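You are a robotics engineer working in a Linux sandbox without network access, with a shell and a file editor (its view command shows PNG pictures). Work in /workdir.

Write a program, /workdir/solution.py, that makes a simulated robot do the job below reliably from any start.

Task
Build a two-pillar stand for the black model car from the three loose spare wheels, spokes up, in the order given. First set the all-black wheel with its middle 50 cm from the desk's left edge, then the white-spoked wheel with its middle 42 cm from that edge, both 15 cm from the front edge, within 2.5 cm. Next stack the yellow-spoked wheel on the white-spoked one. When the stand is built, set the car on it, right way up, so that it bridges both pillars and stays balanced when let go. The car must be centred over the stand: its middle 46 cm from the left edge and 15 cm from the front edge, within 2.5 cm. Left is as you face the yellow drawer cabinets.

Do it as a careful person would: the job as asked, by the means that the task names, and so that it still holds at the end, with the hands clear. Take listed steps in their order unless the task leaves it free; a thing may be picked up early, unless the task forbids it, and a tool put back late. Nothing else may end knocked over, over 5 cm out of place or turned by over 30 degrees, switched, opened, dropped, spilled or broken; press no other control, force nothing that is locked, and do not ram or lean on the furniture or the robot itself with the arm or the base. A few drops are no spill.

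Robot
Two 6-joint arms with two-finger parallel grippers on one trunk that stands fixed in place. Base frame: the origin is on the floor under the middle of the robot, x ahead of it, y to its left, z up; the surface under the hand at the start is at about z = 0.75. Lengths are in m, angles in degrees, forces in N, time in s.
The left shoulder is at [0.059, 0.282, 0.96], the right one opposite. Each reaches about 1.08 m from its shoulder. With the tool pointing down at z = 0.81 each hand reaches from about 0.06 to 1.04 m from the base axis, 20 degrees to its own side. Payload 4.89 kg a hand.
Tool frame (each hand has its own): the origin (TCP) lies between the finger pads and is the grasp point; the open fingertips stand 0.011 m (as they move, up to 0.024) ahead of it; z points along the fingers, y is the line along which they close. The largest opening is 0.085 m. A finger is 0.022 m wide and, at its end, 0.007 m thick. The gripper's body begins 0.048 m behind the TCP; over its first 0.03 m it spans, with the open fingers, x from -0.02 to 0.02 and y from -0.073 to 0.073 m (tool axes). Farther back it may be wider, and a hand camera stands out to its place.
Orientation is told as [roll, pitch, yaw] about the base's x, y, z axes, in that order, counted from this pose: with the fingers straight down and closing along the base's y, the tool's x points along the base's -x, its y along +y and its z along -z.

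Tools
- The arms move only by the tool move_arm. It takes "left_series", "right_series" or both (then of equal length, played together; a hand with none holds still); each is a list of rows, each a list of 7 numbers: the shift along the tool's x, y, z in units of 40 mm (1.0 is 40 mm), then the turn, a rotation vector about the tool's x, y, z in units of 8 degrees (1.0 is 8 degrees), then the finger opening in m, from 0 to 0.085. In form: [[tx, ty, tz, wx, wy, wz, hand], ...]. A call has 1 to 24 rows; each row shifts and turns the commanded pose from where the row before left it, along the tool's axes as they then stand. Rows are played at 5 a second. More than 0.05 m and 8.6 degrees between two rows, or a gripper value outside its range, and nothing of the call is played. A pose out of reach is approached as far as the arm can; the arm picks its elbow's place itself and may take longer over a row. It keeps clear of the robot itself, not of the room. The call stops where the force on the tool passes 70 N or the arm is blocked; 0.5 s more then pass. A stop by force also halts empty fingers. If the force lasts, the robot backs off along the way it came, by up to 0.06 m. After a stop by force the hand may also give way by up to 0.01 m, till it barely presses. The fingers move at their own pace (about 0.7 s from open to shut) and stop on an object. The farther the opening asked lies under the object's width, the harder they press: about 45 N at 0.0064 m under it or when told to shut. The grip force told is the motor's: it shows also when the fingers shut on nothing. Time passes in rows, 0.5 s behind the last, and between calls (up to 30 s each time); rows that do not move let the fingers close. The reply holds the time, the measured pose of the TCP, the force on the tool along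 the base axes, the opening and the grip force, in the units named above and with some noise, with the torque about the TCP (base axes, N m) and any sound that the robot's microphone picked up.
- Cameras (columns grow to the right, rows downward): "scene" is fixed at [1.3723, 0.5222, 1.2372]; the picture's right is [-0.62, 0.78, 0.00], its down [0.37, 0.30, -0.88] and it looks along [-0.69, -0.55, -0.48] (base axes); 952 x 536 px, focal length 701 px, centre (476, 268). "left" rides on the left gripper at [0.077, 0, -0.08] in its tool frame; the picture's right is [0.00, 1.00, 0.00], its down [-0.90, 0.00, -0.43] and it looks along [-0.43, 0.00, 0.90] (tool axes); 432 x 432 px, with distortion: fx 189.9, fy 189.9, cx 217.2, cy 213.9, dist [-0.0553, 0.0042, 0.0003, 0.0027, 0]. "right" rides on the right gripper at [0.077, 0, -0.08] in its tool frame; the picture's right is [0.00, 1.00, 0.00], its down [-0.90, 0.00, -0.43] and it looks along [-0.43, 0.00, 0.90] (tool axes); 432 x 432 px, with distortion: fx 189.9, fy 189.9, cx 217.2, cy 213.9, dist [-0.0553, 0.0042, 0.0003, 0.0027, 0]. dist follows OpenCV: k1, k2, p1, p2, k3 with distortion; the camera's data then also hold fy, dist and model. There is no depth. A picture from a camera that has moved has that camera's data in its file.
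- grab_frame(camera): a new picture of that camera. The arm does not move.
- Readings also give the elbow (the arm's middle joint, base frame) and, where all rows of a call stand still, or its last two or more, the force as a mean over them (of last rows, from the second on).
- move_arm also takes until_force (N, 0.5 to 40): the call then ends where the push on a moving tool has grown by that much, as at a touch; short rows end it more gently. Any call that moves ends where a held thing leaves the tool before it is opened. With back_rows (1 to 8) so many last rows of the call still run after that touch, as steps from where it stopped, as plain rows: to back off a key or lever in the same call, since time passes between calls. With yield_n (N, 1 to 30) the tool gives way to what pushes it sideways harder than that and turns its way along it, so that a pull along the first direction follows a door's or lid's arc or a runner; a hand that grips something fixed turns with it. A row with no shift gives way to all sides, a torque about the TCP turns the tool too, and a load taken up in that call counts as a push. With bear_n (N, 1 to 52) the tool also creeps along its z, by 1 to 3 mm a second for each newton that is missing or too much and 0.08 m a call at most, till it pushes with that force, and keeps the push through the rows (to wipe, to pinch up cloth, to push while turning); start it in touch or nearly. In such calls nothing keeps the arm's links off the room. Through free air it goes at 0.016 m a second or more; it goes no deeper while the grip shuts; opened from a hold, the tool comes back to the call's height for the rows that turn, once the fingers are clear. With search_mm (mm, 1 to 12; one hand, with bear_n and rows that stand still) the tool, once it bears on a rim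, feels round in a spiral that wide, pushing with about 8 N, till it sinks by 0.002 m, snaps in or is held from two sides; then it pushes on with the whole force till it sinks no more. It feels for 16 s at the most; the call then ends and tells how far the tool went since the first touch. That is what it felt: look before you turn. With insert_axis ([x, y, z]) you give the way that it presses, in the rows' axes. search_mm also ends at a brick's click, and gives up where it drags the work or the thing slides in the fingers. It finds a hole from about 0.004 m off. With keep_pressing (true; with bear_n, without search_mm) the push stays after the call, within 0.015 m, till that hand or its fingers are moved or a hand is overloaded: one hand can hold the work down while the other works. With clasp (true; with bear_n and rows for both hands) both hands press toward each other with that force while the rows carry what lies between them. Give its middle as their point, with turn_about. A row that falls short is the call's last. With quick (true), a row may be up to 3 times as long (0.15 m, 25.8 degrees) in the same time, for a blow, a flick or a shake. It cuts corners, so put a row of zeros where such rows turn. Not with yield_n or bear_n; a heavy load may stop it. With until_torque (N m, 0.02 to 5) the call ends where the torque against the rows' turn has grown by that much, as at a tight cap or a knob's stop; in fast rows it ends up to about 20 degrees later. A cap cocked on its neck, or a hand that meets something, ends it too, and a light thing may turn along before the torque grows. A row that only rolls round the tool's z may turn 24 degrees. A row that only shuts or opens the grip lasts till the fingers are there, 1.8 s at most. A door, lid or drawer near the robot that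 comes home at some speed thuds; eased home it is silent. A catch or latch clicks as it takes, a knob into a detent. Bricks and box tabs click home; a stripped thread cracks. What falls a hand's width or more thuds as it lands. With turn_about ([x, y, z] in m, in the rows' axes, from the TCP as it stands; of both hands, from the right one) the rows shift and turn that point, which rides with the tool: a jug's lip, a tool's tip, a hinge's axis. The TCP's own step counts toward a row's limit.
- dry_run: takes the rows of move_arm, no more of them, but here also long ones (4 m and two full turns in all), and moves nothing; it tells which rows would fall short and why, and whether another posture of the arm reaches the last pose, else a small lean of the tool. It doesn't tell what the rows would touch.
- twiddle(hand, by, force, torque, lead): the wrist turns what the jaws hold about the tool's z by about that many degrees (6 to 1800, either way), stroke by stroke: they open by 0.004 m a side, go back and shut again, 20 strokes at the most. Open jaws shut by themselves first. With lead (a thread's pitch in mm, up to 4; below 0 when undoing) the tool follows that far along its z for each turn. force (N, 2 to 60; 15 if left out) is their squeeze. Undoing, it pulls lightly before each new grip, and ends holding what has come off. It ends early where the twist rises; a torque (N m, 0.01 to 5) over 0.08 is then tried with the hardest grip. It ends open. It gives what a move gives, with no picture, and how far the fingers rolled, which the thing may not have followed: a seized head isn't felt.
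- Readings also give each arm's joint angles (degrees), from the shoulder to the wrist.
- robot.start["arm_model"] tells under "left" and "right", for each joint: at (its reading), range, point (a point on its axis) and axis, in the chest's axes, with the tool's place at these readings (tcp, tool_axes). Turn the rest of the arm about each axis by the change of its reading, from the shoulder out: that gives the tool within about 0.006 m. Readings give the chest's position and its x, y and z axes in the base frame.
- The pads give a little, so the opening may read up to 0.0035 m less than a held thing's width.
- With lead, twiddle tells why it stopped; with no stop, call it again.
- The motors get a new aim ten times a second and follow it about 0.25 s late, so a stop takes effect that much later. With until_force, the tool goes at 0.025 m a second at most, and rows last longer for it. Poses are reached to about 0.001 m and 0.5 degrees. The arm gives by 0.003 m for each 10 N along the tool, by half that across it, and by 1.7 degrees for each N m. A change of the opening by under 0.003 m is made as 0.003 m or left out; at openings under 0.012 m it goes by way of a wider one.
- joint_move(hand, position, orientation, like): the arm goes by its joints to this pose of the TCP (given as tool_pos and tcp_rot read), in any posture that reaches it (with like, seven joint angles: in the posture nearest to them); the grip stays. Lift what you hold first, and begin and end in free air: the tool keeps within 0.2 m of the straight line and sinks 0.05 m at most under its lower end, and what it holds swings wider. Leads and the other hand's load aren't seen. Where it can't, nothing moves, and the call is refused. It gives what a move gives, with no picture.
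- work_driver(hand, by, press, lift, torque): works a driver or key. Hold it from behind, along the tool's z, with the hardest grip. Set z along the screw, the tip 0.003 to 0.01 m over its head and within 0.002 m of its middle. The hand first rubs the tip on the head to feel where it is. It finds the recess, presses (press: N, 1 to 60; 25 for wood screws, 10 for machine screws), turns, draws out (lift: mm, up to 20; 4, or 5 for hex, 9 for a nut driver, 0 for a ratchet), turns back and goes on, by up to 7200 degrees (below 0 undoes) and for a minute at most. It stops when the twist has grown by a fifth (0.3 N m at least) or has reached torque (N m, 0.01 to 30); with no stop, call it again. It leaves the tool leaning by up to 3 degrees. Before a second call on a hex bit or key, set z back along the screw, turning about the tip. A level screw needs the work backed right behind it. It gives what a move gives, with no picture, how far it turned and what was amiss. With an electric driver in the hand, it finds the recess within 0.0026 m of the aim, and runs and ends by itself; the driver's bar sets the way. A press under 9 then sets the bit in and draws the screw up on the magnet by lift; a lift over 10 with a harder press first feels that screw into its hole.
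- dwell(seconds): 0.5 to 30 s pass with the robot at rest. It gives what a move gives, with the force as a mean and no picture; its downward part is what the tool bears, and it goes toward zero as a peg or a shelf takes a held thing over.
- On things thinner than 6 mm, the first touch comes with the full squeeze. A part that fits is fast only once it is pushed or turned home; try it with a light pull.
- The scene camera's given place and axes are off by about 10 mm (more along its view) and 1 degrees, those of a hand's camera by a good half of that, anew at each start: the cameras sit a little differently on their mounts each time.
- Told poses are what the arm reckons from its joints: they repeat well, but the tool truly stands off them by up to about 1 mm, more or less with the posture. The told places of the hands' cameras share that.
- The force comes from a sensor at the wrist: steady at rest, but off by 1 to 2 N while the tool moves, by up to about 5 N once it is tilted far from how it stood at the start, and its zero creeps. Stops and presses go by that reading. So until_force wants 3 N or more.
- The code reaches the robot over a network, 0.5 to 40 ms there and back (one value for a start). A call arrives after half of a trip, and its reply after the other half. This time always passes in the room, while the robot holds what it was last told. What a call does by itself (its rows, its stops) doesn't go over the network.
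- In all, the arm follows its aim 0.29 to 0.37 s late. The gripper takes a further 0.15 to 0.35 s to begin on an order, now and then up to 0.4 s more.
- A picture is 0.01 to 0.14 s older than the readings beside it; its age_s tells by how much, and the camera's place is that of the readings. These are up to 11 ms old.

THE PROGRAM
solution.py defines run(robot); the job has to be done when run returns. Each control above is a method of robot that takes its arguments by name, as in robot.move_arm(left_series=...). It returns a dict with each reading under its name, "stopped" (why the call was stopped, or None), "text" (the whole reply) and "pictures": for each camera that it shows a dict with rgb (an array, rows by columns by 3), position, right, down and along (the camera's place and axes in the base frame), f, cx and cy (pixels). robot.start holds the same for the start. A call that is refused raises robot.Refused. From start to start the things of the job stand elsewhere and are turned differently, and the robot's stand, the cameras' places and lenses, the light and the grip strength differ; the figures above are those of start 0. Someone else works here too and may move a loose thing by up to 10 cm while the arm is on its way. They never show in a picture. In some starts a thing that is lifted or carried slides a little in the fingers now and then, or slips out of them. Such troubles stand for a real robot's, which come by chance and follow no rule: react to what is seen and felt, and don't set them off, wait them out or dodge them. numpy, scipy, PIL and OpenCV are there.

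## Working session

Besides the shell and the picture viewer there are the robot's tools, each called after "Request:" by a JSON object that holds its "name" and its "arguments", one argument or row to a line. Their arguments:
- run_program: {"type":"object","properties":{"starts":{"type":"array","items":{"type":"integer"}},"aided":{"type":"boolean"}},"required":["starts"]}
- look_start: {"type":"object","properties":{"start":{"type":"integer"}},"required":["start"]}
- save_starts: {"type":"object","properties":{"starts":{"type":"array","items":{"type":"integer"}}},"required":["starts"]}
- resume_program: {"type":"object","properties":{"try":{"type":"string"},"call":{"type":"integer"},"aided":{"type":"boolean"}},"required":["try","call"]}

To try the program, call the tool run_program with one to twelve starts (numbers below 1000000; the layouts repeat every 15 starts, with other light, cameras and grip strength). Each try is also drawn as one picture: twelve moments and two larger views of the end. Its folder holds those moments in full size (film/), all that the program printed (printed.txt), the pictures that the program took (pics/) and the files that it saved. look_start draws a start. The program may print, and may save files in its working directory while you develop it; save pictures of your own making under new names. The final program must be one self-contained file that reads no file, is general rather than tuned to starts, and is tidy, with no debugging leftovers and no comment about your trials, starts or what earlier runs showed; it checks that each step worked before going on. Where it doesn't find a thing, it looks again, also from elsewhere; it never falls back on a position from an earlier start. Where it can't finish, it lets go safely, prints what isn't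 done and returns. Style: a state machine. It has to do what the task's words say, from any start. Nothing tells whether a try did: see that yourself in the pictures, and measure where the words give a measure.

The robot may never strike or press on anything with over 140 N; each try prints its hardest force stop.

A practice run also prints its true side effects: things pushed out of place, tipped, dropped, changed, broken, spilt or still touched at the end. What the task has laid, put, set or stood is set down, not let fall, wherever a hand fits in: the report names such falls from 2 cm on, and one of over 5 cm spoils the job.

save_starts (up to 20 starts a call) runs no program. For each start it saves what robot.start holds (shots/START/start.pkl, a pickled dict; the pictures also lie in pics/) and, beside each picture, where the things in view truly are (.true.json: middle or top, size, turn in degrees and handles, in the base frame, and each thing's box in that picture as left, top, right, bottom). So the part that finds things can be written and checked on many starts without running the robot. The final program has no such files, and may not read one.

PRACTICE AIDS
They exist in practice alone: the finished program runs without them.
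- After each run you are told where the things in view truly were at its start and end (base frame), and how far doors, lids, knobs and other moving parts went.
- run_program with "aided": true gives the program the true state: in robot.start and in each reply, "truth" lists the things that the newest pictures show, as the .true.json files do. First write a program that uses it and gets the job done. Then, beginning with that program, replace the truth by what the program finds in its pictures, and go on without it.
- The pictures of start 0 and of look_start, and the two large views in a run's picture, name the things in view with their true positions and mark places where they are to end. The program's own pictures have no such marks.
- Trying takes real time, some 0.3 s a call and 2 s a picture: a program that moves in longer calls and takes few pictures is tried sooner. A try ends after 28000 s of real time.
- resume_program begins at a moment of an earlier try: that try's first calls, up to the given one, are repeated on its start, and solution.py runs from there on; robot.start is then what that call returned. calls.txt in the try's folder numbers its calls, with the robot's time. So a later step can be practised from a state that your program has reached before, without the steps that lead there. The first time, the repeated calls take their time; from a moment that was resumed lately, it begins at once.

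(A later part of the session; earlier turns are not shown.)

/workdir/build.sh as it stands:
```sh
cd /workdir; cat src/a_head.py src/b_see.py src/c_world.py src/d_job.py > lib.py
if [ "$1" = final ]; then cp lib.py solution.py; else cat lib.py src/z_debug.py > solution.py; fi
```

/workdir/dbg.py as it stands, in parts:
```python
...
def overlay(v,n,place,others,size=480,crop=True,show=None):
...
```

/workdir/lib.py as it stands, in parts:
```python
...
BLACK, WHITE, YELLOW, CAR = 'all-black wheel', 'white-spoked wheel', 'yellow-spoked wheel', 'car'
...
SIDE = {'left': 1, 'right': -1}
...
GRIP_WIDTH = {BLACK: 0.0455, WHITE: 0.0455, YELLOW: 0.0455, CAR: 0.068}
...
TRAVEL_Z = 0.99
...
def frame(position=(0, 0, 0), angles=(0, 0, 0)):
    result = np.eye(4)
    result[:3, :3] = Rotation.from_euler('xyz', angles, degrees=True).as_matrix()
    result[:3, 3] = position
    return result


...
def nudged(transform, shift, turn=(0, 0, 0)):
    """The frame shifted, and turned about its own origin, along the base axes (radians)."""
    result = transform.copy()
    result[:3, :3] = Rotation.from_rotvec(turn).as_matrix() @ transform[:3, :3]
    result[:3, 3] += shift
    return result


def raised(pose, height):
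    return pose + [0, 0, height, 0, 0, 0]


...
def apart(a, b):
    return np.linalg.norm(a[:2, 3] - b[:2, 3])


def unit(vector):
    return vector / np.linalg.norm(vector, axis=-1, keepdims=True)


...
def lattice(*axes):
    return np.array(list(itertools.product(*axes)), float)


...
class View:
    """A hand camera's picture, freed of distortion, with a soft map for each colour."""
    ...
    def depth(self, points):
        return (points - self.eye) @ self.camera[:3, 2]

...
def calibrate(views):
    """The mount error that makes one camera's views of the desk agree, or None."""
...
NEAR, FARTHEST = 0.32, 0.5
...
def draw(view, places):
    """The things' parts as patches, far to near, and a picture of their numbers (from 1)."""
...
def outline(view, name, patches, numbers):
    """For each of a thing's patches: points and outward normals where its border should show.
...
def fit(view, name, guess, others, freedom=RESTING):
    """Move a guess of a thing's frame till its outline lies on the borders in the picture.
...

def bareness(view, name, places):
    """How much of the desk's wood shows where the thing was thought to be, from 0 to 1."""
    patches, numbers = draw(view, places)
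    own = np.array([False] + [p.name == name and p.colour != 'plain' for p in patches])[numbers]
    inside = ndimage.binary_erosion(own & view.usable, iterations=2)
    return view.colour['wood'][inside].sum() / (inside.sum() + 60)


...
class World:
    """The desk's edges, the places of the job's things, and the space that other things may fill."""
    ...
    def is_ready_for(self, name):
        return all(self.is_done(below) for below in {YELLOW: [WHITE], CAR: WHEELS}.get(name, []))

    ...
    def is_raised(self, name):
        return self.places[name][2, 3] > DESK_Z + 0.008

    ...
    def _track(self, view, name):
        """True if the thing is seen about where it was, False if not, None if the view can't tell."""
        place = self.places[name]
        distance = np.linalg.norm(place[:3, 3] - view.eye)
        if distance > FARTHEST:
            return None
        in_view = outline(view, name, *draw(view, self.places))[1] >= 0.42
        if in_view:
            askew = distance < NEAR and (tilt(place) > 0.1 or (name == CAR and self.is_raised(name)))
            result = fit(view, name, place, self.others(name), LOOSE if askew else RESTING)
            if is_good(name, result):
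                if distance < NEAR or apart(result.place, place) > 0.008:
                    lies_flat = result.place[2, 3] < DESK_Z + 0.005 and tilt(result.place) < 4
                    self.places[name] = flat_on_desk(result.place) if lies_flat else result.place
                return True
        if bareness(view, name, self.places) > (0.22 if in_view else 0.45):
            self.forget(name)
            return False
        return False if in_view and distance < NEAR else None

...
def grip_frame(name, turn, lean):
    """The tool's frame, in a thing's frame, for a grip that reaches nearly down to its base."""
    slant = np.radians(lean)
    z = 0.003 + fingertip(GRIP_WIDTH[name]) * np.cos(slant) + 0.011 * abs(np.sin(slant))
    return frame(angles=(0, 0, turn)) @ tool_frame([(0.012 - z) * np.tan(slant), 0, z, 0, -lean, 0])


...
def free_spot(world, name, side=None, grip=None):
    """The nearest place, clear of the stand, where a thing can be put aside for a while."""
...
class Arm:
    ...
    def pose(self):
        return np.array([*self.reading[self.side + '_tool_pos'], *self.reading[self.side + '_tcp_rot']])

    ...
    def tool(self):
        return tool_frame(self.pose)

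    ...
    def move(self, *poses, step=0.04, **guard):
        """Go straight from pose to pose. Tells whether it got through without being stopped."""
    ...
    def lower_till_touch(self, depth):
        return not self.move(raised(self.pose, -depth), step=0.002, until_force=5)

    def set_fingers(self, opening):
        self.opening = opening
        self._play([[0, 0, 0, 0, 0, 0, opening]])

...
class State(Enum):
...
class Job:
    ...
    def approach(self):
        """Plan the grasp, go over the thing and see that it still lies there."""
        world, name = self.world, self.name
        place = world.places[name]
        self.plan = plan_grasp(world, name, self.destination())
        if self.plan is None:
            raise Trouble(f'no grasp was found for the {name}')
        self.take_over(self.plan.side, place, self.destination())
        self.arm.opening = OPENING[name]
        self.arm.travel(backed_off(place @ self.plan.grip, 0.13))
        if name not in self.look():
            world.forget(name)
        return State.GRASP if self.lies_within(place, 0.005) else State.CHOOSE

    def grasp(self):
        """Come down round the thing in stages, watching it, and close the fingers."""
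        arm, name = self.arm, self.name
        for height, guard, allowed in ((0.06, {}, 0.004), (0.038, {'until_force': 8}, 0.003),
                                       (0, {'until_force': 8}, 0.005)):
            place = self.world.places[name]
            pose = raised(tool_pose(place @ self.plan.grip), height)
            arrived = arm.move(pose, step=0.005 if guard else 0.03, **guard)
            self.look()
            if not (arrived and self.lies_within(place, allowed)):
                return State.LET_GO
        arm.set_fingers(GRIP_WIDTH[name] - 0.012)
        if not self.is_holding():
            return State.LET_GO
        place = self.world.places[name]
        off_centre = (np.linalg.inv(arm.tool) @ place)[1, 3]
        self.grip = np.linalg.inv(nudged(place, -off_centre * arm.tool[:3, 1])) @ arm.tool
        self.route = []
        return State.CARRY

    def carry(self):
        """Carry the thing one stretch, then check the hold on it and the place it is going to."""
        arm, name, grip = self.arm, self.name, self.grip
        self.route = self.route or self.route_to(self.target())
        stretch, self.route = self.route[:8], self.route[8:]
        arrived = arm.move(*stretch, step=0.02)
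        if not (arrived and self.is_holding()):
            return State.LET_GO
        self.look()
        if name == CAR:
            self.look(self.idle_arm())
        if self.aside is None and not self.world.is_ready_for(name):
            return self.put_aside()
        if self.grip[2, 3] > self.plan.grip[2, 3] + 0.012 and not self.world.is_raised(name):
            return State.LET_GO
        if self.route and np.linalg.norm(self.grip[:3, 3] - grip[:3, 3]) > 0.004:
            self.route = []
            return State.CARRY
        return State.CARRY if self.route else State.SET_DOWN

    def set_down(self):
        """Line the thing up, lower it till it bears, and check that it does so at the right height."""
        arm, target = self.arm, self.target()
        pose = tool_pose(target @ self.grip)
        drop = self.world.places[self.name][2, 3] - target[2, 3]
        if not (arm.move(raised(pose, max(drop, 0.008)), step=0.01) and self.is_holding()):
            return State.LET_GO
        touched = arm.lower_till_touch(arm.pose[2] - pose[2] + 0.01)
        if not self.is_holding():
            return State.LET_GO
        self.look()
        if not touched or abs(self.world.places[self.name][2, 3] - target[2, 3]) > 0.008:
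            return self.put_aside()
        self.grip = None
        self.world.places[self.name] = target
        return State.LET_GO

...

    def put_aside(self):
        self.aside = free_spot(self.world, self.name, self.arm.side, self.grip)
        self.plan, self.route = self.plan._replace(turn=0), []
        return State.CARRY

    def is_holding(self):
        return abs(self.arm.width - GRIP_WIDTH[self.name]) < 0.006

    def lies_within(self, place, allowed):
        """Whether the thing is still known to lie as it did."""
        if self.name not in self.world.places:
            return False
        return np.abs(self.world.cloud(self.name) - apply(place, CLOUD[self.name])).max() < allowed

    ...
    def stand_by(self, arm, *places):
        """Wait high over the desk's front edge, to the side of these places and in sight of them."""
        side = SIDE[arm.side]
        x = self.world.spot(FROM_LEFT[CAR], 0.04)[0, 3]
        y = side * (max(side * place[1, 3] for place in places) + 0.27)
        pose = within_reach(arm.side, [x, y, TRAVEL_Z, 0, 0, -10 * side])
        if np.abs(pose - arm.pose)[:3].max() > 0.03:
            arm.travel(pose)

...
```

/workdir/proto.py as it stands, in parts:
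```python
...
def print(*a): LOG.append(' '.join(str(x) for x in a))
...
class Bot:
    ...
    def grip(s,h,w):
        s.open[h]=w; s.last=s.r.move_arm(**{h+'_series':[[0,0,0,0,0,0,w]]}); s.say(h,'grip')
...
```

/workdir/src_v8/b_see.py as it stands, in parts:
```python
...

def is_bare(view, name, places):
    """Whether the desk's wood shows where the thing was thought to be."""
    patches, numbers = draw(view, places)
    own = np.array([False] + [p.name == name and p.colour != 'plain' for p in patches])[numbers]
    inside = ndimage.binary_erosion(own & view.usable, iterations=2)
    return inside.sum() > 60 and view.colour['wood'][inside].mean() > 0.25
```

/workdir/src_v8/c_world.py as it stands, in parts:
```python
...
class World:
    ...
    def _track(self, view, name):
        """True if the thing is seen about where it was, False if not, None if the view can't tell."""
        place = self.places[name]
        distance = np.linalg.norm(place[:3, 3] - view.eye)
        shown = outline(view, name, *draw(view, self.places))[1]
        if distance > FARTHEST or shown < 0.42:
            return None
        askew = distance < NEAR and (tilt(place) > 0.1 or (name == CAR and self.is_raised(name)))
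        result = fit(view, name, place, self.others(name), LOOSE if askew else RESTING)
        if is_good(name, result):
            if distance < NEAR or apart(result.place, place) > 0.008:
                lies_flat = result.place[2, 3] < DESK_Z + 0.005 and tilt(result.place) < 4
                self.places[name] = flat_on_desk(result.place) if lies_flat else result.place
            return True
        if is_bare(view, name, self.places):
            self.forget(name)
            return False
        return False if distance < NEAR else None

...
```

```bash
cd /workdir && cat > t15.py <<'EOF'
import json,glob,sys,numpy as np,cv2
from lib import *
def load(f,width,mount):
    j=json.load(open(f)); j['rgb']=cv2.imread(f[:-4]+'png')[...,::-1]
    R=np.column_stack([j['right'],j['down'],j['along']]); C=np.column_stack([[0,1,0],unit(np.array([-.9026,0,-.4305])),unit(np.array([-.4305,0,.9026]))])
    T=np.eye(4); T[:3,:3]=Rotation.from_matrix(R@C.T).as_matrix(); T[:3,3]=np.array(j['position'])-T[:3,:3]@[.077,0,-.08]
    return View(j,T,width,mount)
d='runs/011_start3002'; F=sorted(glob.glob(d+'/pics/*.json'))
M={s:calibrate([load(f,.085,np.eye(4)) for f in F if s in f and '000_' not in f][:4]) for s in SIDE}
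P={BLACK:frame((.671,.148,.75)),WHITE:frame((.67,.23,.75)),YELLOW:frame((.67,.23,.77))}
ims=[]
for f in F:
    k=int(f.split('/')[-1][:3]); s='left' if 'left' in f else 'right'
    if not 151<=k<=156: continue
    v=load(f,.068 if s=='right' else .07,M[s])
    if s=='right': car=v.tool@np.linalg.inv(grip_frame(CAR,90,0))
    B={**P,CAR:car}; patches,numbers=draw(v,B); im=v.rgb[...,::-1].clip(0,255).astype(np.uint8).copy()
    for q in patches: cv2.polylines(im,[np.round(q.pixels).astype(np.int32)],True,(0,255,0),1)
    if k>=154: ims.append(im)
    for n in P:
        r=fit(v,n,B[n],{a:b for a,b in B.items() if a!=n})
        print(k,s,n[:5],f'd{np.linalg.norm(B[n][:3,3]-v.eye):.2f} shown {outline(v,n,patches,numbers)[1]:.2f} score {r.score:.2f} sh {r.shown:.2f} off {apart(r.place,B[n])*1e3:.0f} bare {bareness(v,n,B):.2f}')
cv2.imwrite('pics/w.png',np.hstack(ims))
EOF
python t15.py
```

```text
151 right all-b d0.18 shown 0.00 score 0.00 sh 0.00 off 0 bare 0.00
151 right white d0.25 shown 0.00 score 0.00 sh 0.00 off 0 bare 0.00
151 right yello d0.24 shown 0.00 score 0.00 sh 0.00 off 0 bare 0.00
152 left all-b d0.50 shown 0.42 score 0.00 sh 0.00 off 0 bare 0.12
152 left white d0.45 shown 0.20 score 0.00 sh 0.00 off 0 bare 0.12
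152 left yello d0.43 shown 0.23 score 0.00 sh 0.00 off 0 bare 0.08
154 right all-b d0.15 shown 0.18 score 0.00 sh 0.00 off 0 bare 0.00
154 right white d0.18 shown 0.04 score 0.00 sh 0.00 off 0 bare 0.00
154 right yello d0.16 shown 0.00 score 0.00 sh 0.00 off 0 bare 0.00
155 left all-b d0.50 shown 0.42 score 0.00 sh 0.00 off 0 bare 0.09
155 left white d0.45 shown 0.20 score 0.00 sh 0.00 off 0 bare 0.14
155 left yello d0.43 shown 0.23 score 0.00 sh 0.00 off 0 bare 0.07
```

View /workdir/pics/w.png

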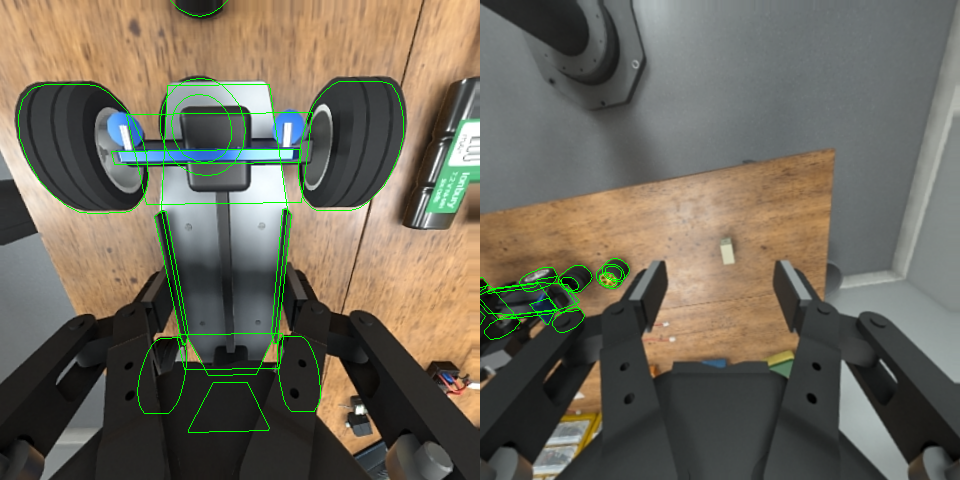

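```bash
cd /workdir && cat > t16.py <<'EOF'
exec(open('t15.py').read().split('ims=[]')[0])
from dbg import overlay
fr,fl=[f for f in F if '154_' in f][0],[f for f in F if '155_' in f][0]
vr=load(fr,.068,M['right']); v=load(fl,.07,M['left']); car=vr.tool@np.linalg.inv(grip_frame(CAR,90,0))
for view,tag in ((v,'L'),(vr,'R')):
  for dx,dy in lattice((-.003,0,.003),(-.003,0,.003)):
    w=World((np.array([-1.,0]),-.52),(np.array([0,1.]),.65)); w.places={**{n:nudged(P[n],(dx,dy,0)) for n in P},CAR:car}; B=dict(w.places)
    bs=[round(float(bareness(view,n,B)),2) for n in P]
    res=[w._track(view,n) for n in (YELLOW,WHITE,BLACK)]
    if tag=='L' or any(r is not None for r in res): print(tag,dx,dy,res,bs,[round(apart(w.places[n],B[n])*1e3) if n in w.places else None for n in P])
B={**P,CAR:car}
cv2.imwrite('pics/w.png',np.hstack([overlay(v,n,B[n],{a:b for a,b in B.items() if a!=n},size=360) for n in (BLACK,YELLOW)]))
EOF
python t16.py 2>&1 | tail -22
```

```text
L -0.003 -0.003 [None, None, None] [0.24, 0.2, 0.18] [0, 0, 0]
L -0.003 0.0 [None, None, None] [0.23, 0.26, 0.13] [0, 0, 0]
L -0.003 0.003 [None, None, False] [0.25, 0.35, 0.07] [None, 0, 0]
L 0.0 -0.003 [None, None, None] [0.12, 0.08, 0.12] [0, 0, 0]
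L 0.0 0.0 [None, None, None] [0.09, 0.14, 0.07] [0, 0, 0]
L 0.0 0.003 [None, None, None] [0.11, 0.23, 0.0] [0, 0, 0]
L 0.003 -0.003 [None, None, None] [0.03, 0.01, 0.05] [0, 0, 0]
L 0.003 0.0 [None, None, None] [0.0, 0.01, 0.0] [0, 0, 0]
L 0.003 0.003 [None, None, None] [0.02, 0.1, 0.0] [0, 0, 0]
R -0.003 0.003 [None, None, False] [0.56, 0.0, 0.0] [None, 0, 0]
R 0.003 0.003 [None, None, False] [0.45, 0.0, 0.0] [None, 0, 0]
```

View /workdir/pics/w.png

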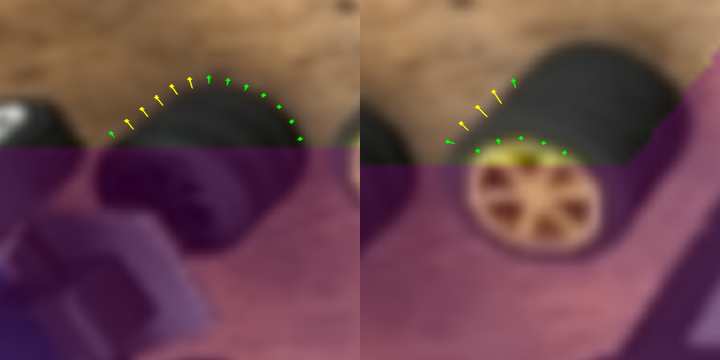

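```bash
cd /workdir && cat > t17.py <<'EOF'
exec(open('t15.py').read().split('ims=[]')[0])
fr,fl=[f for f in F if '154_' in f][0],[f for f in F if '155_' in f][0]
print(M['left'].round(4))
ims=[]
for v in (load(fl,.07,M['left']),load(fr,.068,M['right'])):
    im=v.rgb[...,::-1].copy(); im[~v.usable]=im[~v.usable]*.7+[60,0,60]; ims.append(im.clip(0,255).astype(np.uint8))
cv2.imwrite('pics/w.png',np.hstack(ims))
EOF
python t17.py
```

```text
[[ 1.0e+00 -9.0e-04  1.0e-04  2.0e-04]
 [ 9.0e-04  1.0e+00  2.0e-03  7.8e-03]
 [-1.0e-04 -2.0e-03  1.0e+00 -4.4e-03]
 [ 0.0e+00  0.0e+00  0.0e+00  1.0e+00]]
```

View /workdir/pics/w.png

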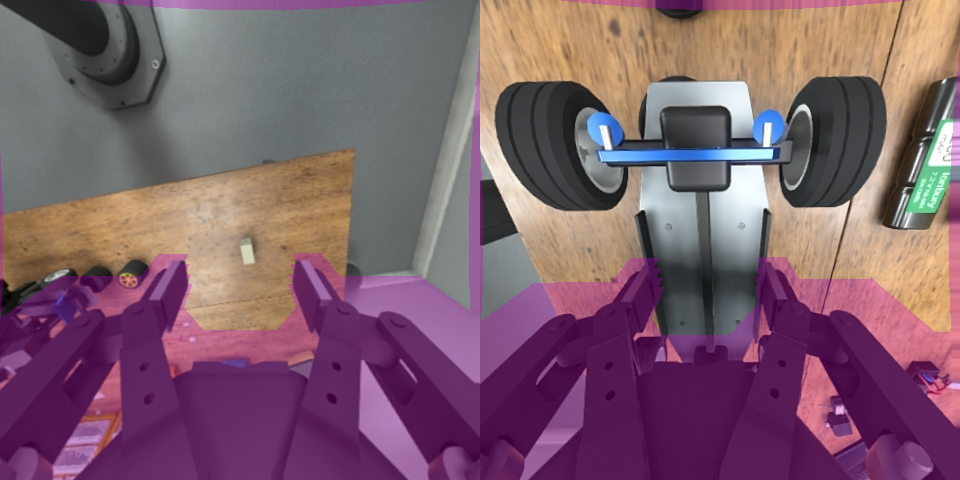

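```bash
cd /workdir && python - <<'EOF'
def sub(path, old, new):
    s=open(path).read(); assert s.count(old)==1,(path,old); open(path,'w').write(s.replace(old,new))
sub('src/b_see.py','''    inside = ndimage.binary_erosion(own & view.usable, iterations=2)
''','''    margin = 0.005 * view.f / max(view.depth(places[name][:3, 3]), 0.05) + 1
    inside = ndimage.distance_transform_edt(own & view.usable) > margin
''')
sub('src/d_job.py','''[x, y, TRAVEL_Z, 0, 0, -10 * side]''','''[x, y, TRAVEL_Z, 0, -15, -10 * side]''')
EOF
sh build.sh final; cat > t18.py <<'EOF'
import pickle,sys,cv2,glob,numpy as np
from multiprocessing import Pool
from lib import *
import final_v1 as old
def one(d):
    L=pickle.load(open(d+'/log.pkl','rb')); out=[]; rng=np.random.default_rng(0)
    for i,p in enumerate(L['pics']):
        if i<8 or 'after' not in p: continue
        v=View(p['pic'],p['tool'],p['width'],p['mount']); B=p['after']
        for n in B:
            if n==p['held'] or np.linalg.norm(B[n][:3,3]-v.eye)>FARTHEST: continue
            if n in p['before'] and apart(B[n],p['before'][n])>0.004: continue
            sh=outline(v,n,*draw(v,B))[1]; row=[sh>=.42, np.linalg.norm(B[n][:3,3]-v.eye)]
            for r in (0,.004,.03,.06):
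                a=rng.uniform(0,6.28); B2={**B,n:nudged(B[n],(r*np.cos(a),r*np.sin(a),0))}
                row+=[old.bareness(v,n,B2),bareness(v,n,B2)]
            out.append(row)
    return out
if __name__=='__main__':
    ds=[d for d in sorted(glob.glob('runs/00[5-7]_*')) if glob.glob(d+'/log.pkl')]
    with Pool(2) as P: R=np.array(sum(P.map(one,ds),[]))
    for iv,ths in ((1,(.15,.22,.3)),(0,(.22,.3,.45))):
        S=R[R[:,0]==iv]; print('in view' if iv else 'poorly shown',len(S))
        for th in ths: print('  th',th,' '.join(f'{r}mm old {(S[:,2+2*k]>th).sum()} new {(S[:,3+2*k]>th).sum()} |' for k,r in enumerate((0,4,30,60))))
EOF
time python t18.py
```

```text
in view 957
  th 0.15 0mm old 2 new 3 | 4mm old 9 new 2 | 30mm old 916 new 895 | 60mm old 897 new 865 |
  th 0.22 0mm old 1 new 2 | 4mm old 3 new 2 | 30mm old 891 new 877 | 60mm old 892 new 854 |
  th 0.3 0mm old 0 new 1 | 4mm old 0 new 0 | 30mm old 864 new 831 | 60mm old 880 new 841 |
poorly shown 1776
  th 0.22 0mm old 5 new 0 | 4mm old 53 new 0 | 30mm old 476 new 354 | 60mm old 594 new 511 |
  th 0.3 0mm old 2 new 0 | 4mm old 26 new 0 | 30mm old 446 new 329 | 60mm old 582 new 493 |
  th 0.45 0mm old 0 new 0 | 4mm old 7 new 0 | 30mm old 378 new 272 | 60mm old 534 new 450 |
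real	1m45.464s
user	3m5.450s
sys	0m3.975s
```

```bash
cd /workdir && grep -h "left the tool" runs/0*/log.txt | cut -c1-260 | sed -E 's/\[[^]]*\]//g' | head -8; python - <<'EOF'
def sub(path, old, new):
    s=open(path).read(); assert s.count(old)==1,(path,old); open(path,'w').write(s.replace(old,new))
sub('src/b_see.py','''def bareness(view, name, places):
    """How much of the desk's wood shows where the thing was thought to be, from 0 to 1."""''','''def is_bare(view, name, places):
    """Whether the desk's wood shows well inside the outline where the thing was thought to be."""''')
sub('src/b_see.py','''    return view.colour['wood'][inside].sum() / (inside.sum() + 60)''','''    return view.colour['wood'][inside].sum() > 0.25 * inside.sum() + 15''')
sub('src/c_world.py','''        if bareness(view, name, self.places) > (0.22 if in_view else 0.45):''','''        if is_bare(view, name, self.places):''')
J='src/d_job.py'
sub(J,'''        return State.GRASP if self.lies_within(place, 0.005) else State.CHOOSE
''','''        if not self.lies_within(place, 0.005):
            return self.setback('is not where it was seen', State.CHOOSE)
        return State.GRASP
''')
sub(J,'''            if not (arrived and self.lies_within(place, allowed)):
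                return State.LET_GO
        arm.set_fingers(GRIP_WIDTH[name] - 0.012)
        if not self.is_holding():
            return State.LET_GO
''','''            if not self.lies_within(place, allowed):
                return self.setback('is not where it was seen')
            if not arrived:
                return self.setback('could not be reached')
        arm.set_fingers(GRIP_WIDTH[name] - 0.012)
        if not self.is_holding():
            return self.setback('was missed by the fingers')
''')
sub(J,'''        arrived = arm.move(*stretch, step=0.02)
        if not (arrived and self.is_holding()):
            return State.LET_GO
''','''        if not (arm.move(*stretch, step=0.02) and self.is_holding()):
            return self.interrupted()
''')
sub(J,'''        if self.aside is None and not self.world.is_ready_for(name):
            return self.put_aside()
        if self.grip[2, 3] > self.plan.grip[2, 3] + 0.012 and not self.world.is_raised(name):
            return State.LET_GO
''','''        if self.aside is None and not self.world.is_ready_for(name):
            return self.put_aside('has to wait, as a wheel under its goal is not seen in place')
        if self.grip[2, 3] > self.plan.grip[2, 3] + 0.012 and not self.world.is_raised(name):
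            return self.setback('slid down in the fingers')
''')
sub(J,'''        if not (arm.move(raised(pose, max(drop, 0.008)), step=0.01) and self.is_holding()):
            return State.LET_GO
        touched = arm.lower_till_touch(arm.pose[2] - pose[2] + 0.01)
        if not self.is_holding():
            return State.LET_GO
''','''        if not (arm.move(raised(pose, max(drop, 0.008)), step=0.01) and self.is_holding()):
            return self.interrupted()
        touched = arm.lower_till_touch(arm.pose[2] - pose[2] + 0.01)
        if not self.is_holding():
            return self.interrupted()
''')
sub(J,'''> 0.008:
            return self.put_aside()
''','''> 0.008:
            return self.put_aside('did not come to rest at the right height')
''')
sub(J,'''    def put_aside(self):
        self.aside = free_spot(self.world, self.name, self.arm.side, self.grip)
        self.plan, self.route = self.plan._replace(turn=0), []
        return State.CARRY
''','''    def setback(self, what, next_state=State.LET_GO):
        print(f'The {self.name} {what}.')
        return next_state

    def interrupted(self):
        return self.setback('was stopped on its way' if self.is_holding() else 'slipped out of the fingers')

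    def put_aside(self, why):
        self.aside = free_spot(self.world, self.name, self.arm.side, self.grip)
        self.plan, self.route = self.plan._replace(turn=0), []
        return self.setback(why, State.CARRY)
''')
EOF
sh fault.sh "{7:('move',BLACK,BLACK,0.0,-0.03,[BLACK,WHITE,YELLOW],True), 2:('move',BLACK,BLACK,-0.03,0.0,[BLACK,WHITE,YELLOW],True)}" && awk 'length>110{print FNR": "length}' lib.py
```

```text
right    F   w 0.0333 0.1 elb 47.0 stopped in row 5 (right hand): the held thing left the tool; the commanded pose is now the measured one 46.9 
stopped in row 5 (right hand): the held thing left the tool; the commanded pose is now the measured one
left    F   w 0.0333 0.0 elb 70.6 stopped in row 6 (left hand): the held thing left the tool; the commanded pose is now the measured one 92.3 
stopped in row 6 (left hand): the held thing left the tool; the commanded pose is now the measured one
right    F   w 0.0552 0.1 elb 59.7 stopped in row 14 (right hand): the held thing left the tool; the commanded pose is now the measured one 103.9 
stopped in row 14 (right hand): the held thing left the tool; the commanded pose is now the measured one
right    F   w 0.0552 0.1 elb 65.1 stopped in row 9 (right hand): the held thing left the tool; the commanded pose is now the measured one 106.4 
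stopped in row 9 (right hand): the held thing left the tool; the commanded pose is now the measured one
```

Request:
{"name": "run_program", "arguments": {
  "starts": [157,152],
  "aided": true
}}

```text
start 157: the program ran to its end; ended at 236 s after 184 calls; force stops 0; side effects: none; picture: runs/012_start157/film.png
truly, at the start (base frame, m): black wheel middle [0.721, -0.103, 0.767], turned -2.0 degrees; desk front strip top [0.705, -0.35, 0.75], turned -90.0 degrees; white spoked wheel middle [0.836, -0.063, 0.76], turned -5.0 degrees; yellow spoked wheel middle [0.83, 0.251, 0.76], turned -87.0 degrees; model car chassis middle [0.752, -0.342, 0.782], turned 0.0 degrees; rear left car wheel middle [0.703, -0.261, 0.773], turned to 0.0 degrees (shut 0.0, open 360.0); front left car wheel middle [0.703, -0.409, 0.773], turned to 0.0 degrees (shut 0.0, open 360.0); rear right car wheel middle [0.801, -0.261, 0.773], turned to 0.0 degrees (shut 0.0, open 360.0); front right car wheel middle [0.801, -0.409, 0.773], turned to 0.0 degrees (shut 0.0, open 360.0); sealed label carton middle [0.75, 0.407, 0.765], turned -90.0 degrees
truly, at the end (base frame, m): black wheel middle [0.72, 0.1, 0.767], turned -3.0 degrees; desk front strip top [0.705, -0.35, 0.75], turned -90.0 degrees; white spoked wheel middle [0.719, 0.18, 0.76], turned -14.0 degrees; yellow spoked wheel middle [0.72, 0.179, 0.78], turned -88.0 degrees; model car chassis middle [0.72, 0.129, 0.811], turned 0.0 degrees; sealed label carton middle [0.75, 0.407, 0.765], turned -90.0 degrees; rear left car wheel middle [0.671, 0.21, 0.808], turned to -2.9 degrees (shut 0.0, open 360.0); front left car wheel middle [0.672, 0.063, 0.797], turned to -0.7 degrees (shut 0.0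, open 360.0); rear right car wheel middle [0.769, 0.211, 0.807], turned to -5.7 degrees (shut 0.0, open 360.0); front right car wheel middle [0.77, 0.063, 0.797], turned to 0.5 degrees (shut 0.0, open 360.0); receiver middle [0.891, -0.217, 0.757], turned -78.0 degrees; servo spline middle [0.887, -0.259, 0.757], turned to -0.0 degrees (shut -60.0, open 60.0); servo plug middle [0.909, -0.221, 0.767], turned -78.0 degrees; bind loop middle [0.926, -0.212, 0.783]; steering servo middle [0.903, -0.256, 0.757], turned -68.0 degrees; servo lead middle [0.927, -0.234, 0.761]
truly, parts that move: rear left car wheel turns from 0 (shut) to 360 (open) degrees: 0 at the start, -3 to 0 on the way, -2.9 at the end; front left car wheel turns from 0 (shut) to 360 (open) degrees: 0 at the start, -1 to 0.1 on the way, -0.7 at the end; rear right car wheel turns from 0 (shut) to 360 (open) degrees: 0 at the start, -5.7 to 0 on the way, -5.7 at the end; front right car wheel turns from 0 (shut) to 360 (open) degrees: 0 at the start, -0.2 to 0.6 on the way, 0.5 at the end; charge current dial turns from -60 (shut) to 60 (open) degrees: -0 at the start, -0 to -0 on the way, -0 at the end; charger start key slides from 0 (shut) to 2 (open) mm: -0 at the start, -0 to -0 on the way, -0 at the end; servo spline turns from -60 (shut) to 60 (open) degrees: -0 at the start, -0 to -0 on the way, -0 at the end; steering trim knob turns from -120 (shut) to 120 (open) degrees: -0 at the start, -0 to -0 on the way, -0 at the end
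FAULT ('move', 'all-black wheel', 'all-black wheel', 0.0, -0.03, ['all-black wheel', 'white-spoked wheel', 'yellow-spoked wheel'], True)
The white-spoked wheel is not where it was seen.
The car has to wait, as a wheel under its goal is not seen in place.
Done: the stand is built and the car rests on it.
agra2 aset2 wgra2 wset1 ygra1 yset1 cgra2 cset2

start 152: the program ran to its end; ended at 253 s after 197 calls; force stops 0; side effects: none; picture: runs/012_start152/film.png
truly, at the start (base frame, m): black wheel middle [0.644, -0.034, 0.767], turned 85.0 degrees; desk front strip top [0.655, -0.3, 0.75], turned -90.0 degrees; white spoked wheel middle [0.773, -0.017, 0.76], turned 150.0 degrees; yellow spoked wheel middle [0.752, 0.163, 0.76], turned -99.0 degrees; model car chassis middle [0.691, -0.298, 0.782], turned 0.0 degrees; rear left car wheel middle [0.642, -0.217, 0.773], turned to 0.0 degrees (shut 0.0, open 360.0); front left car wheel middle [0.642, -0.365, 0.773], turned to 0.0 degrees (shut 0.0, open 360.0); rear right car wheel middle [0.74, -0.217, 0.773], turned to 0.0 degrees (shut 0.0, open 360.0); front right car wheel middle [0.74, -0.365, 0.773], turned to 0.0 degrees (shut 0.0, open 360.0); steering rate knob middle [0.877, -0.357, 0.919], turned to -0.0 degrees (shut -120.0, open 120.0); brake knob middle [0.866, -0.376, 0.909], turned to -0.0 degrees (shut -120.0, open 120.0); steering trim knob middle [0.889, -0.338, 0.929], turned to -0.0 degrees (shut -120.0, open 120.0); throttle rate knob middle [0.894, -0.367, 0.919], turned to -0.0 degrees (shut -120.0, open 120.0); throttle trim knob middle [0.906, -0.348, 0.929], turned to -0.0 degrees (shut -120.0, open 120.0); transmitter middle [0.905, -0.331, 0.846], turned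 -121.0 degrees; throttle trigger middle [0.919, -0.307, 0.871], turned to 0.0 degrees (shut 0.0, open 22.0)
truly, at the end (base frame, m): black wheel middle [0.67, 0.15, 0.767], turned 82.0 degrees; desk front strip top [0.655, -0.3, 0.75], turned -90.0 degrees; white spoked wheel middle [0.67, 0.23, 0.76], turned 150.0 degrees; yellow spoked wheel middle [0.67, 0.23, 0.78], turned -98.0 degrees; model car chassis middle [0.67, 0.181, 0.811], turned 1.0 degrees; sealed label carton middle [0.66, 0.457, 0.765], turned -90.0 degrees; rear left car wheel middle [0.62, 0.262, 0.808], turned to -53.1 degrees (shut 0.0, open 360.0); front left car wheel middle [0.622, 0.114, 0.797], turned to -50.5 degrees (shut 0.0, open 360.0); rear right car wheel middle [0.718, 0.264, 0.808], turned to -50.5 degrees (shut 0.0, open 360.0); front right car wheel middle [0.72, 0.116, 0.797], turned to -27.6 degrees (shut 0.0, open 360.0); bind plug middle [0.858, -0.164, 0.767], turned -78.0 degrees; receiver middle [0.841, -0.167, 0.757], turned -78.0 degrees; servo plug middle [0.859, -0.171, 0.767], turned -78.0 degrees; bind loop middle [0.876, -0.162, 0.783]; steering servo middle [0.853, -0.206, 0.757], turned -68.0 degrees; servo lead middle [0.877, -0.184, 0.761]
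truly, parts that move: rear left car wheel turns from 0 (shut) to 360 (open) degrees: 0 at the start, -53.1 to 0 on the way, -53.1 at the end; front left car wheel turns from 0 (shut) to 360 (open) degrees: 0 at the start, -50.7 to 0 on the way, -50.5 at the end; rear right car wheel turns from 0 (shut) to 360 (open) degrees: 0 at the start, -50.5 to 0 on the way, -50.5 at the end; front right car wheel turns from 0 (shut) to 360 (open) degrees: 0 at the start, -32.2 to 0.5 on the way, -27.6 at the end; steering rate knob turns from -120 (shut) to 120 (open) degrees: -0 at the start, -0 to -0 on the way, -0 at the end; brake knob turns from -120 (shut) to 120 (open) degrees: -0 at the start, -0 to -0 on the way, -0 at the end; steering trim knob turns from -120 (shut) to 120 (open) degrees: -0 at the start, -0 to -0 on the way, -0 at the end; throttle rate knob turns from -120 (shut) to 120 (open) degrees: -0 at the start, -0 to -0 on the way, -0 at the end
FAULT ('move', 'all-black wheel', 'all-black wheel', -0.03, 0.0, ['all-black wheel', 'white-spoked wheel', 'yellow-spoked wheel'], True)
The all-black wheel is not where it was seen.
The car slipped out of the fingers.
The car has to wait, as a wheel under its goal is not seen in place.
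Done: the stand is built and the car rests on it.
agra2 aset2 wgra1 wset1 ygra1 yset1 cgra3 cset2
```

```bash
cd /workdir && sh build.sh final && cp solution.py final_v2.py && md5sum solution.py && grep -cE "open\(|pickle|truth|DEBUG|FAULT" solution.py; python -c "import solution"; tail -3 solution.py
```

```text
096391f05257035d21a937558b9c3052  solution.py
0

def run(robot):
    Job(robot).run()
```

Request:
{"name": "run_program", "arguments": {
  "starts": [4005,4014,4015,4016,4017,4018,4019,4006,4007,4008,4009,4010]
}}

```text
start 4005: the program ran to its end; ended at 196 s after 145 calls; force stops 0; side effects: none; picture: runs/013_start4005/film.png
truly, at the start (base frame, m): black wheel middle [0.818, -0.066, 0.767], turned 174.0 degrees; desk front strip top [0.755, -0.3, 0.75], turned -90.0 degrees; white spoked wheel middle [0.917, -0.02, 0.76], turned -90.0 degrees; yellow spoked wheel middle [0.917, 0.36, 0.76], turned -90.0 degrees; model car chassis middle [0.855, -0.339, 0.782], turned 0.0 degrees; rear left car wheel middle [0.806, -0.258, 0.773], turned to 0.0 degrees (shut 0.0, open 360.0); sealed label carton middle [0.817, 0.457, 0.765], turned -90.0 degrees; front left car wheel middle [0.806, -0.406, 0.773], turned to 0.0 degrees (shut 0.0, open 360.0); rear right car wheel middle [0.904, -0.258, 0.773], turned to 0.0 degrees (shut 0.0, open 360.0); green pack plug middle [0.938, 0.28, 0.753], turned 4.0 degrees; bind plug middle [0.958, -0.164, 0.767], turned -78.0 degrees; receiver middle [0.941, -0.167, 0.757], turned -78.0 degrees; steering servo middle [0.953, -0.206, 0.757], turned -68.0 degrees; green pack lead middle [0.935, 0.225, 0.753]; bind loop middle [0.976, -0.162, 0.783]; front right car wheel middle [0.904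, -0.406, 0.773], turned to 0.0 degrees (shut 0.0, open 360.0)
truly, at the end (base frame, m): black wheel middle [0.77, 0.15, 0.767], turned 172.0 degrees; desk front strip top [0.755, -0.3, 0.75], turned -90.0 degrees; white spoked wheel middle [0.769, 0.23, 0.76], turned -91.0 degrees; yellow spoked wheel middle [0.769, 0.229, 0.78], turned -90.0 degrees; model car chassis middle [0.77, 0.181, 0.811], turned 1.0 degrees; sealed label carton middle [0.817, 0.457, 0.765], turned -90.0 degrees; rear left car wheel middle [0.72, 0.262, 0.808], turned to -1.0 degrees (shut 0.0, open 360.0); front left car wheel middle [0.722, 0.115, 0.797], turned to 0.1 degrees (shut 0.0, open 360.0); rear right car wheel middle [0.818, 0.263, 0.808], turned to -2.6 degrees (shut 0.0, open 360.0); front right car wheel middle [0.82, 0.116, 0.797], turned to -1.7 degrees (shut 0.0, open 360.0); bind plug middle [0.958, -0.164, 0.767], turned -78.0 degrees; receiver middle [0.941, -0.167, 0.757], turned -78.0 degrees; bind loop middle [0.976, -0.162, 0.783]; steering servo middle [0.953, -0.206, 0.757], turned -68.0 degrees; servo lead middle [0.977, -0.184, 0.761]; throttle lead middle [0.997, -0.155, 0.775]
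truly, parts that move: rear left car wheel turns from 0 (shut) to 360 (open) degrees: 0 at the start, -1 to 0 on the way, -1 at the end; front left car wheel turns from 0 (shut) to 360 (open) degrees: 0 at the start, -0.3 to 0.1 on the way, 0.1 at the end; rear right car wheel turns from 0 (shut) to 360 (open) degrees: 0 at the start, -2.6 to 0 on the way, -2.6 at the end; front right car wheel turns from 0 (shut) to 360 (open) degrees: 0 at the start, -1.7 to 0 on the way, -1.7 at the end; throttle trigger turns from 0 (shut) to 22 (open) degrees: 0 at the start, 0 to 0 on the way, 0 at the end; brake knob turns from -120 (shut) to 120 (open) degrees: -0 at the start, -0 to -0 on the way, -0 at the end; steering wheel turns from 0 (shut) to 35 (open) degrees: -0 at the start, -0 to -0 on the way, -0 at the end; steering rate knob turns from -120 (shut) to 120 (open) degrees: -0 at the start, -0 to -0 on the way, -0 at the end
The all-black wheel is not where it was seen.
The white-spoked wheel slipped out of the fingers.
Done: the stand is built and the car rests on it.

start 4014: the program ran to its end; ended at 164 s after 121 calls; force stops 0; side effects: none; picture: runs/013_start4014/film.png
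truly, at the start (base frame, m): black wheel middle [0.727, -0.061, 0.767], turned -82.0 degrees; desk front strip top [0.655, -0.3, 0.75], turned -90.0 degrees; white spoked wheel middle [0.825, -0.02, 0.76], turned -90.0 degrees; yellow spoked wheel middle [0.842, 0.363, 0.76], turned -104.0 degrees; model car chassis middle [0.774, -0.308, 0.782], turned 0.0 degrees; steering trim knob middle [0.889, -0.338, 0.929], turned to -0.0 degrees (shut -120.0, open 120.0); rear left car wheel middle [0.725, -0.227, 0.773], turned to 0.0 degrees (shut 0.0, open 360.0); sealed label carton middle [0.725, 0.457, 0.765], turned -90.0 degrees; rear right car wheel middle [0.823, -0.227, 0.773], turned to 0.0 degrees (shut 0.0, open 360.0); throttle trigger middle [0.919, -0.307, 0.871], turned to 0.0 degrees (shut 0.0, open 22.0); front left car wheel middle [0.725, -0.375, 0.773], turned to 0.0 degrees (shut 0.0, open 360.0); transmitter middle [0.905, -0.331, 0.846], turned -121.0 degrees; bind loop middle [0.876, -0.162, 0.783]; bind plug middle [0.858, -0.164, 0.767], turned -78.0 degrees; steering servo middle [0.853, -0.206, 0.757], turned -68.0 degrees; receiver middle [0.841, -0.167, 0.757], turned -78.0 degrees
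truly, at the end (base frame, m): black wheel middle [0.67, 0.149, 0.767], turned -82.0 degrees; desk front strip top [0.655, -0.3, 0.75], turned -90.0 degrees; white spoked wheel middle [0.67, 0.228, 0.76], turned -90.0 degrees; yellow spoked wheel middle [0.671, 0.228, 0.78], turned -104.0 degrees; model car chassis middle [0.669, 0.181, 0.811], turned -1.0 degrees; rear left car wheel middle [0.621, 0.263, 0.808], turned to -0.0 degrees (shut 0.0, open 360.0); sealed label carton middle [0.725, 0.457, 0.765], turned -90.0 degrees; front left car wheel middle [0.619, 0.115, 0.797], turned to 0.7 degrees (shut 0.0, open 360.0); rear right car wheel middle [0.719, 0.262, 0.808], turned to -2.3 degrees (shut 0.0, open 360.0); front right car wheel middle [0.717, 0.114, 0.797], turned to 3.4 degrees (shut 0.0, open 360.0); receiver middle [0.841, -0.167, 0.757], turned -78.0 degrees; steering servo middle [0.853, -0.206, 0.757], turned -68.0 degrees; green pack plug middle [0.838, 0.28, 0.753], turned 4.0 degrees; throttle lead middle [0.897, -0.155, 0.775]; green label pack middle [0.835, 0.13, 0.758], turned -90.0 degrees; green pack lead middle [0.835, 0.225, 0.753]
truly, parts that move: steering trim knob turns from -120 (shut) to 120 (open) degrees: -0 at the start, -0 to -0 on the way, -0 at the end; rear left car wheel turns from 0 (shut) to 360 (open) degrees: 0 at the start, 0 to 0 on the way, -0 at the end; rear right car wheel turns from 0 (shut) to 360 (open) degrees: 0 at the start, -2.3 to 0.2 on the way, -2.3 at the end; throttle trigger turns from 0 (shut) to 22 (open) degrees: 0 at the start, 0 to 0 on the way, 0 at the end; front left car wheel turns from 0 (shut) to 360 (open) degrees: 0 at the start, 0 to 0.7 on the way, 0.7 at the end; charge current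 dial turns from -60 (shut) to 60 (open) degrees: -0 at the start, -0 to -0 on the way, -0 at the end; charger start key slides from 0 (shut) to 2 (open) mm: -0 at the start, -0 to -0 on the way, -0 at the end; front right car wheel turns from 0 (shut) to 360 (open) degrees: 0 at the start, 0 to 3.4 on the way, 3.4 at the end
Done: the stand is built and the car rests on it.

start 4015: the program ran to its end; ended at 158 s after 116 calls; force stops 0; side effects: none; picture: runs/013_start4015/film.png
truly, at the start (base frame, m): black wheel middle [0.787, -0.138, 0.767], turned 14.0 degrees; desk front strip top [0.705, -0.4, 0.75], turned -90.0 degrees; white spoked wheel middle [0.874, -0.12, 0.76], turned -90.0 degrees; yellow spoked wheel middle [0.893, 0.276, 0.76], turned -126.0 degrees; model car chassis middle [0.801, -0.293, 0.782], turned 0.0 degrees; rear left car wheel middle [0.752, -0.212, 0.773], turned to 0.0 degrees (shut 0.0, open 360.0); front left car wheel middle [0.752, -0.36, 0.773], turned to 0.0 degrees (shut 0.0, open 360.0); sealed label carton middle [0.774, 0.357, 0.765], turned -90.0 degrees; rear right car wheel middle [0.85, -0.212, 0.773], turned to 0.0 degrees (shut 0.0, open 360.0); front right car wheel middle [0.85, -0.36, 0.773], turned to 0.0 degrees (shut 0.0, open 360.0); bind plug middle [0.908, -0.264, 0.767], turned -78.0 degrees; servo plug middle [0.909, -0.271, 0.767], turned -78.0 degrees; receiver middle [0.891, -0.267, 0.757], turned -78.0 degrees; green pack plug middle [0.888, 0.18, 0.753], turned 4.0 degrees; bind loop middle [0.926, -0.262, 0.783]; steering servo middle [0.903, -0.306, 0.757], turned -68.0 degrees
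truly, at the end (base frame, m): black wheel middle [0.719, 0.05, 0.767], turned 14.0 degrees; desk front strip top [0.705, -0.4, 0.75], turned -90.0 degrees; white spoked wheel middle [0.719, 0.131, 0.76], turned -90.0 degrees; yellow spoked wheel middle [0.719, 0.13, 0.78], turned -127.0 degrees; model car chassis middle [0.72, 0.082, 0.811], turned 0.0 degrees; rear left car wheel middle [0.672, 0.164, 0.808], turned to -0.2 degrees (shut 0.0, open 360.0); sealed label carton middle [0.774, 0.357, 0.765], turned -90.0 degrees; front left car wheel middle [0.67, 0.016, 0.797], turned to 0.5 degrees (shut 0.0, open 360.0); rear right car wheel middle [0.77, 0.163, 0.808], turned to -0.4 degrees (shut 0.0, open 360.0); front right car wheel middle [0.768, 0.015, 0.797], turned to -0.1 degrees (shut 0.0, open 360.0); bind plug middle [0.908, -0.264, 0.767], turned -78.0 degrees; receiver middle [0.891, -0.267, 0.757], turned -78.0 degrees; servo plug middle [0.909, -0.271, 0.767], turned -78.0 degrees; bind loop middle [0.926, -0.262, 0.783]; steering servo middle [0.903, -0.306, 0.757], turned -68.0 degrees; servo lead middle [0.927, -0.284, 0.761]
truly, parts that move: rear left car wheel turns from 0 (shut) to 360 (open) degrees: 0 at the start, -0.2 to 0 on the way, -0.2 at the end; front left car wheel turns from 0 (shut) to 360 (open) degrees: 0 at the start, 0 to 0.5 on the way, 0.5 at the end; rear right car wheel turns from 0 (shut) to 360 (open) degrees: 0 at the start, -0.4 to 0 on the way, -0.4 at the end; front right car wheel turns from 0 (shut) to 360 (open) degrees: 0 at the start, -0.4 to 0 on the way, -0.1 at the end; steering trim knob turns from -120 (shut) to 120 (open) degrees: -0 at the start, -0 to -0 on the way, -0 at the end; steering rate knob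 turns from -120 (shut) to 120 (open) degrees: -0 at the start, -0 to -0 on the way, -0 at the end; brake knob turns from -120 (shut) to 120 (open) degrees: -0 at the start, -0 to -0 on the way, -0 at the end; throttle trim knob turns from -120 (shut) to 120 (open) degrees: -0 at the start, -0 to -0 on the way, -0 at the end
Done: the stand is built and the car rests on it.

start 4016: the program ran to its end; ended at 164 s after 118 calls; force stops 0; side effects: none; picture: runs/013_start4016/film.png
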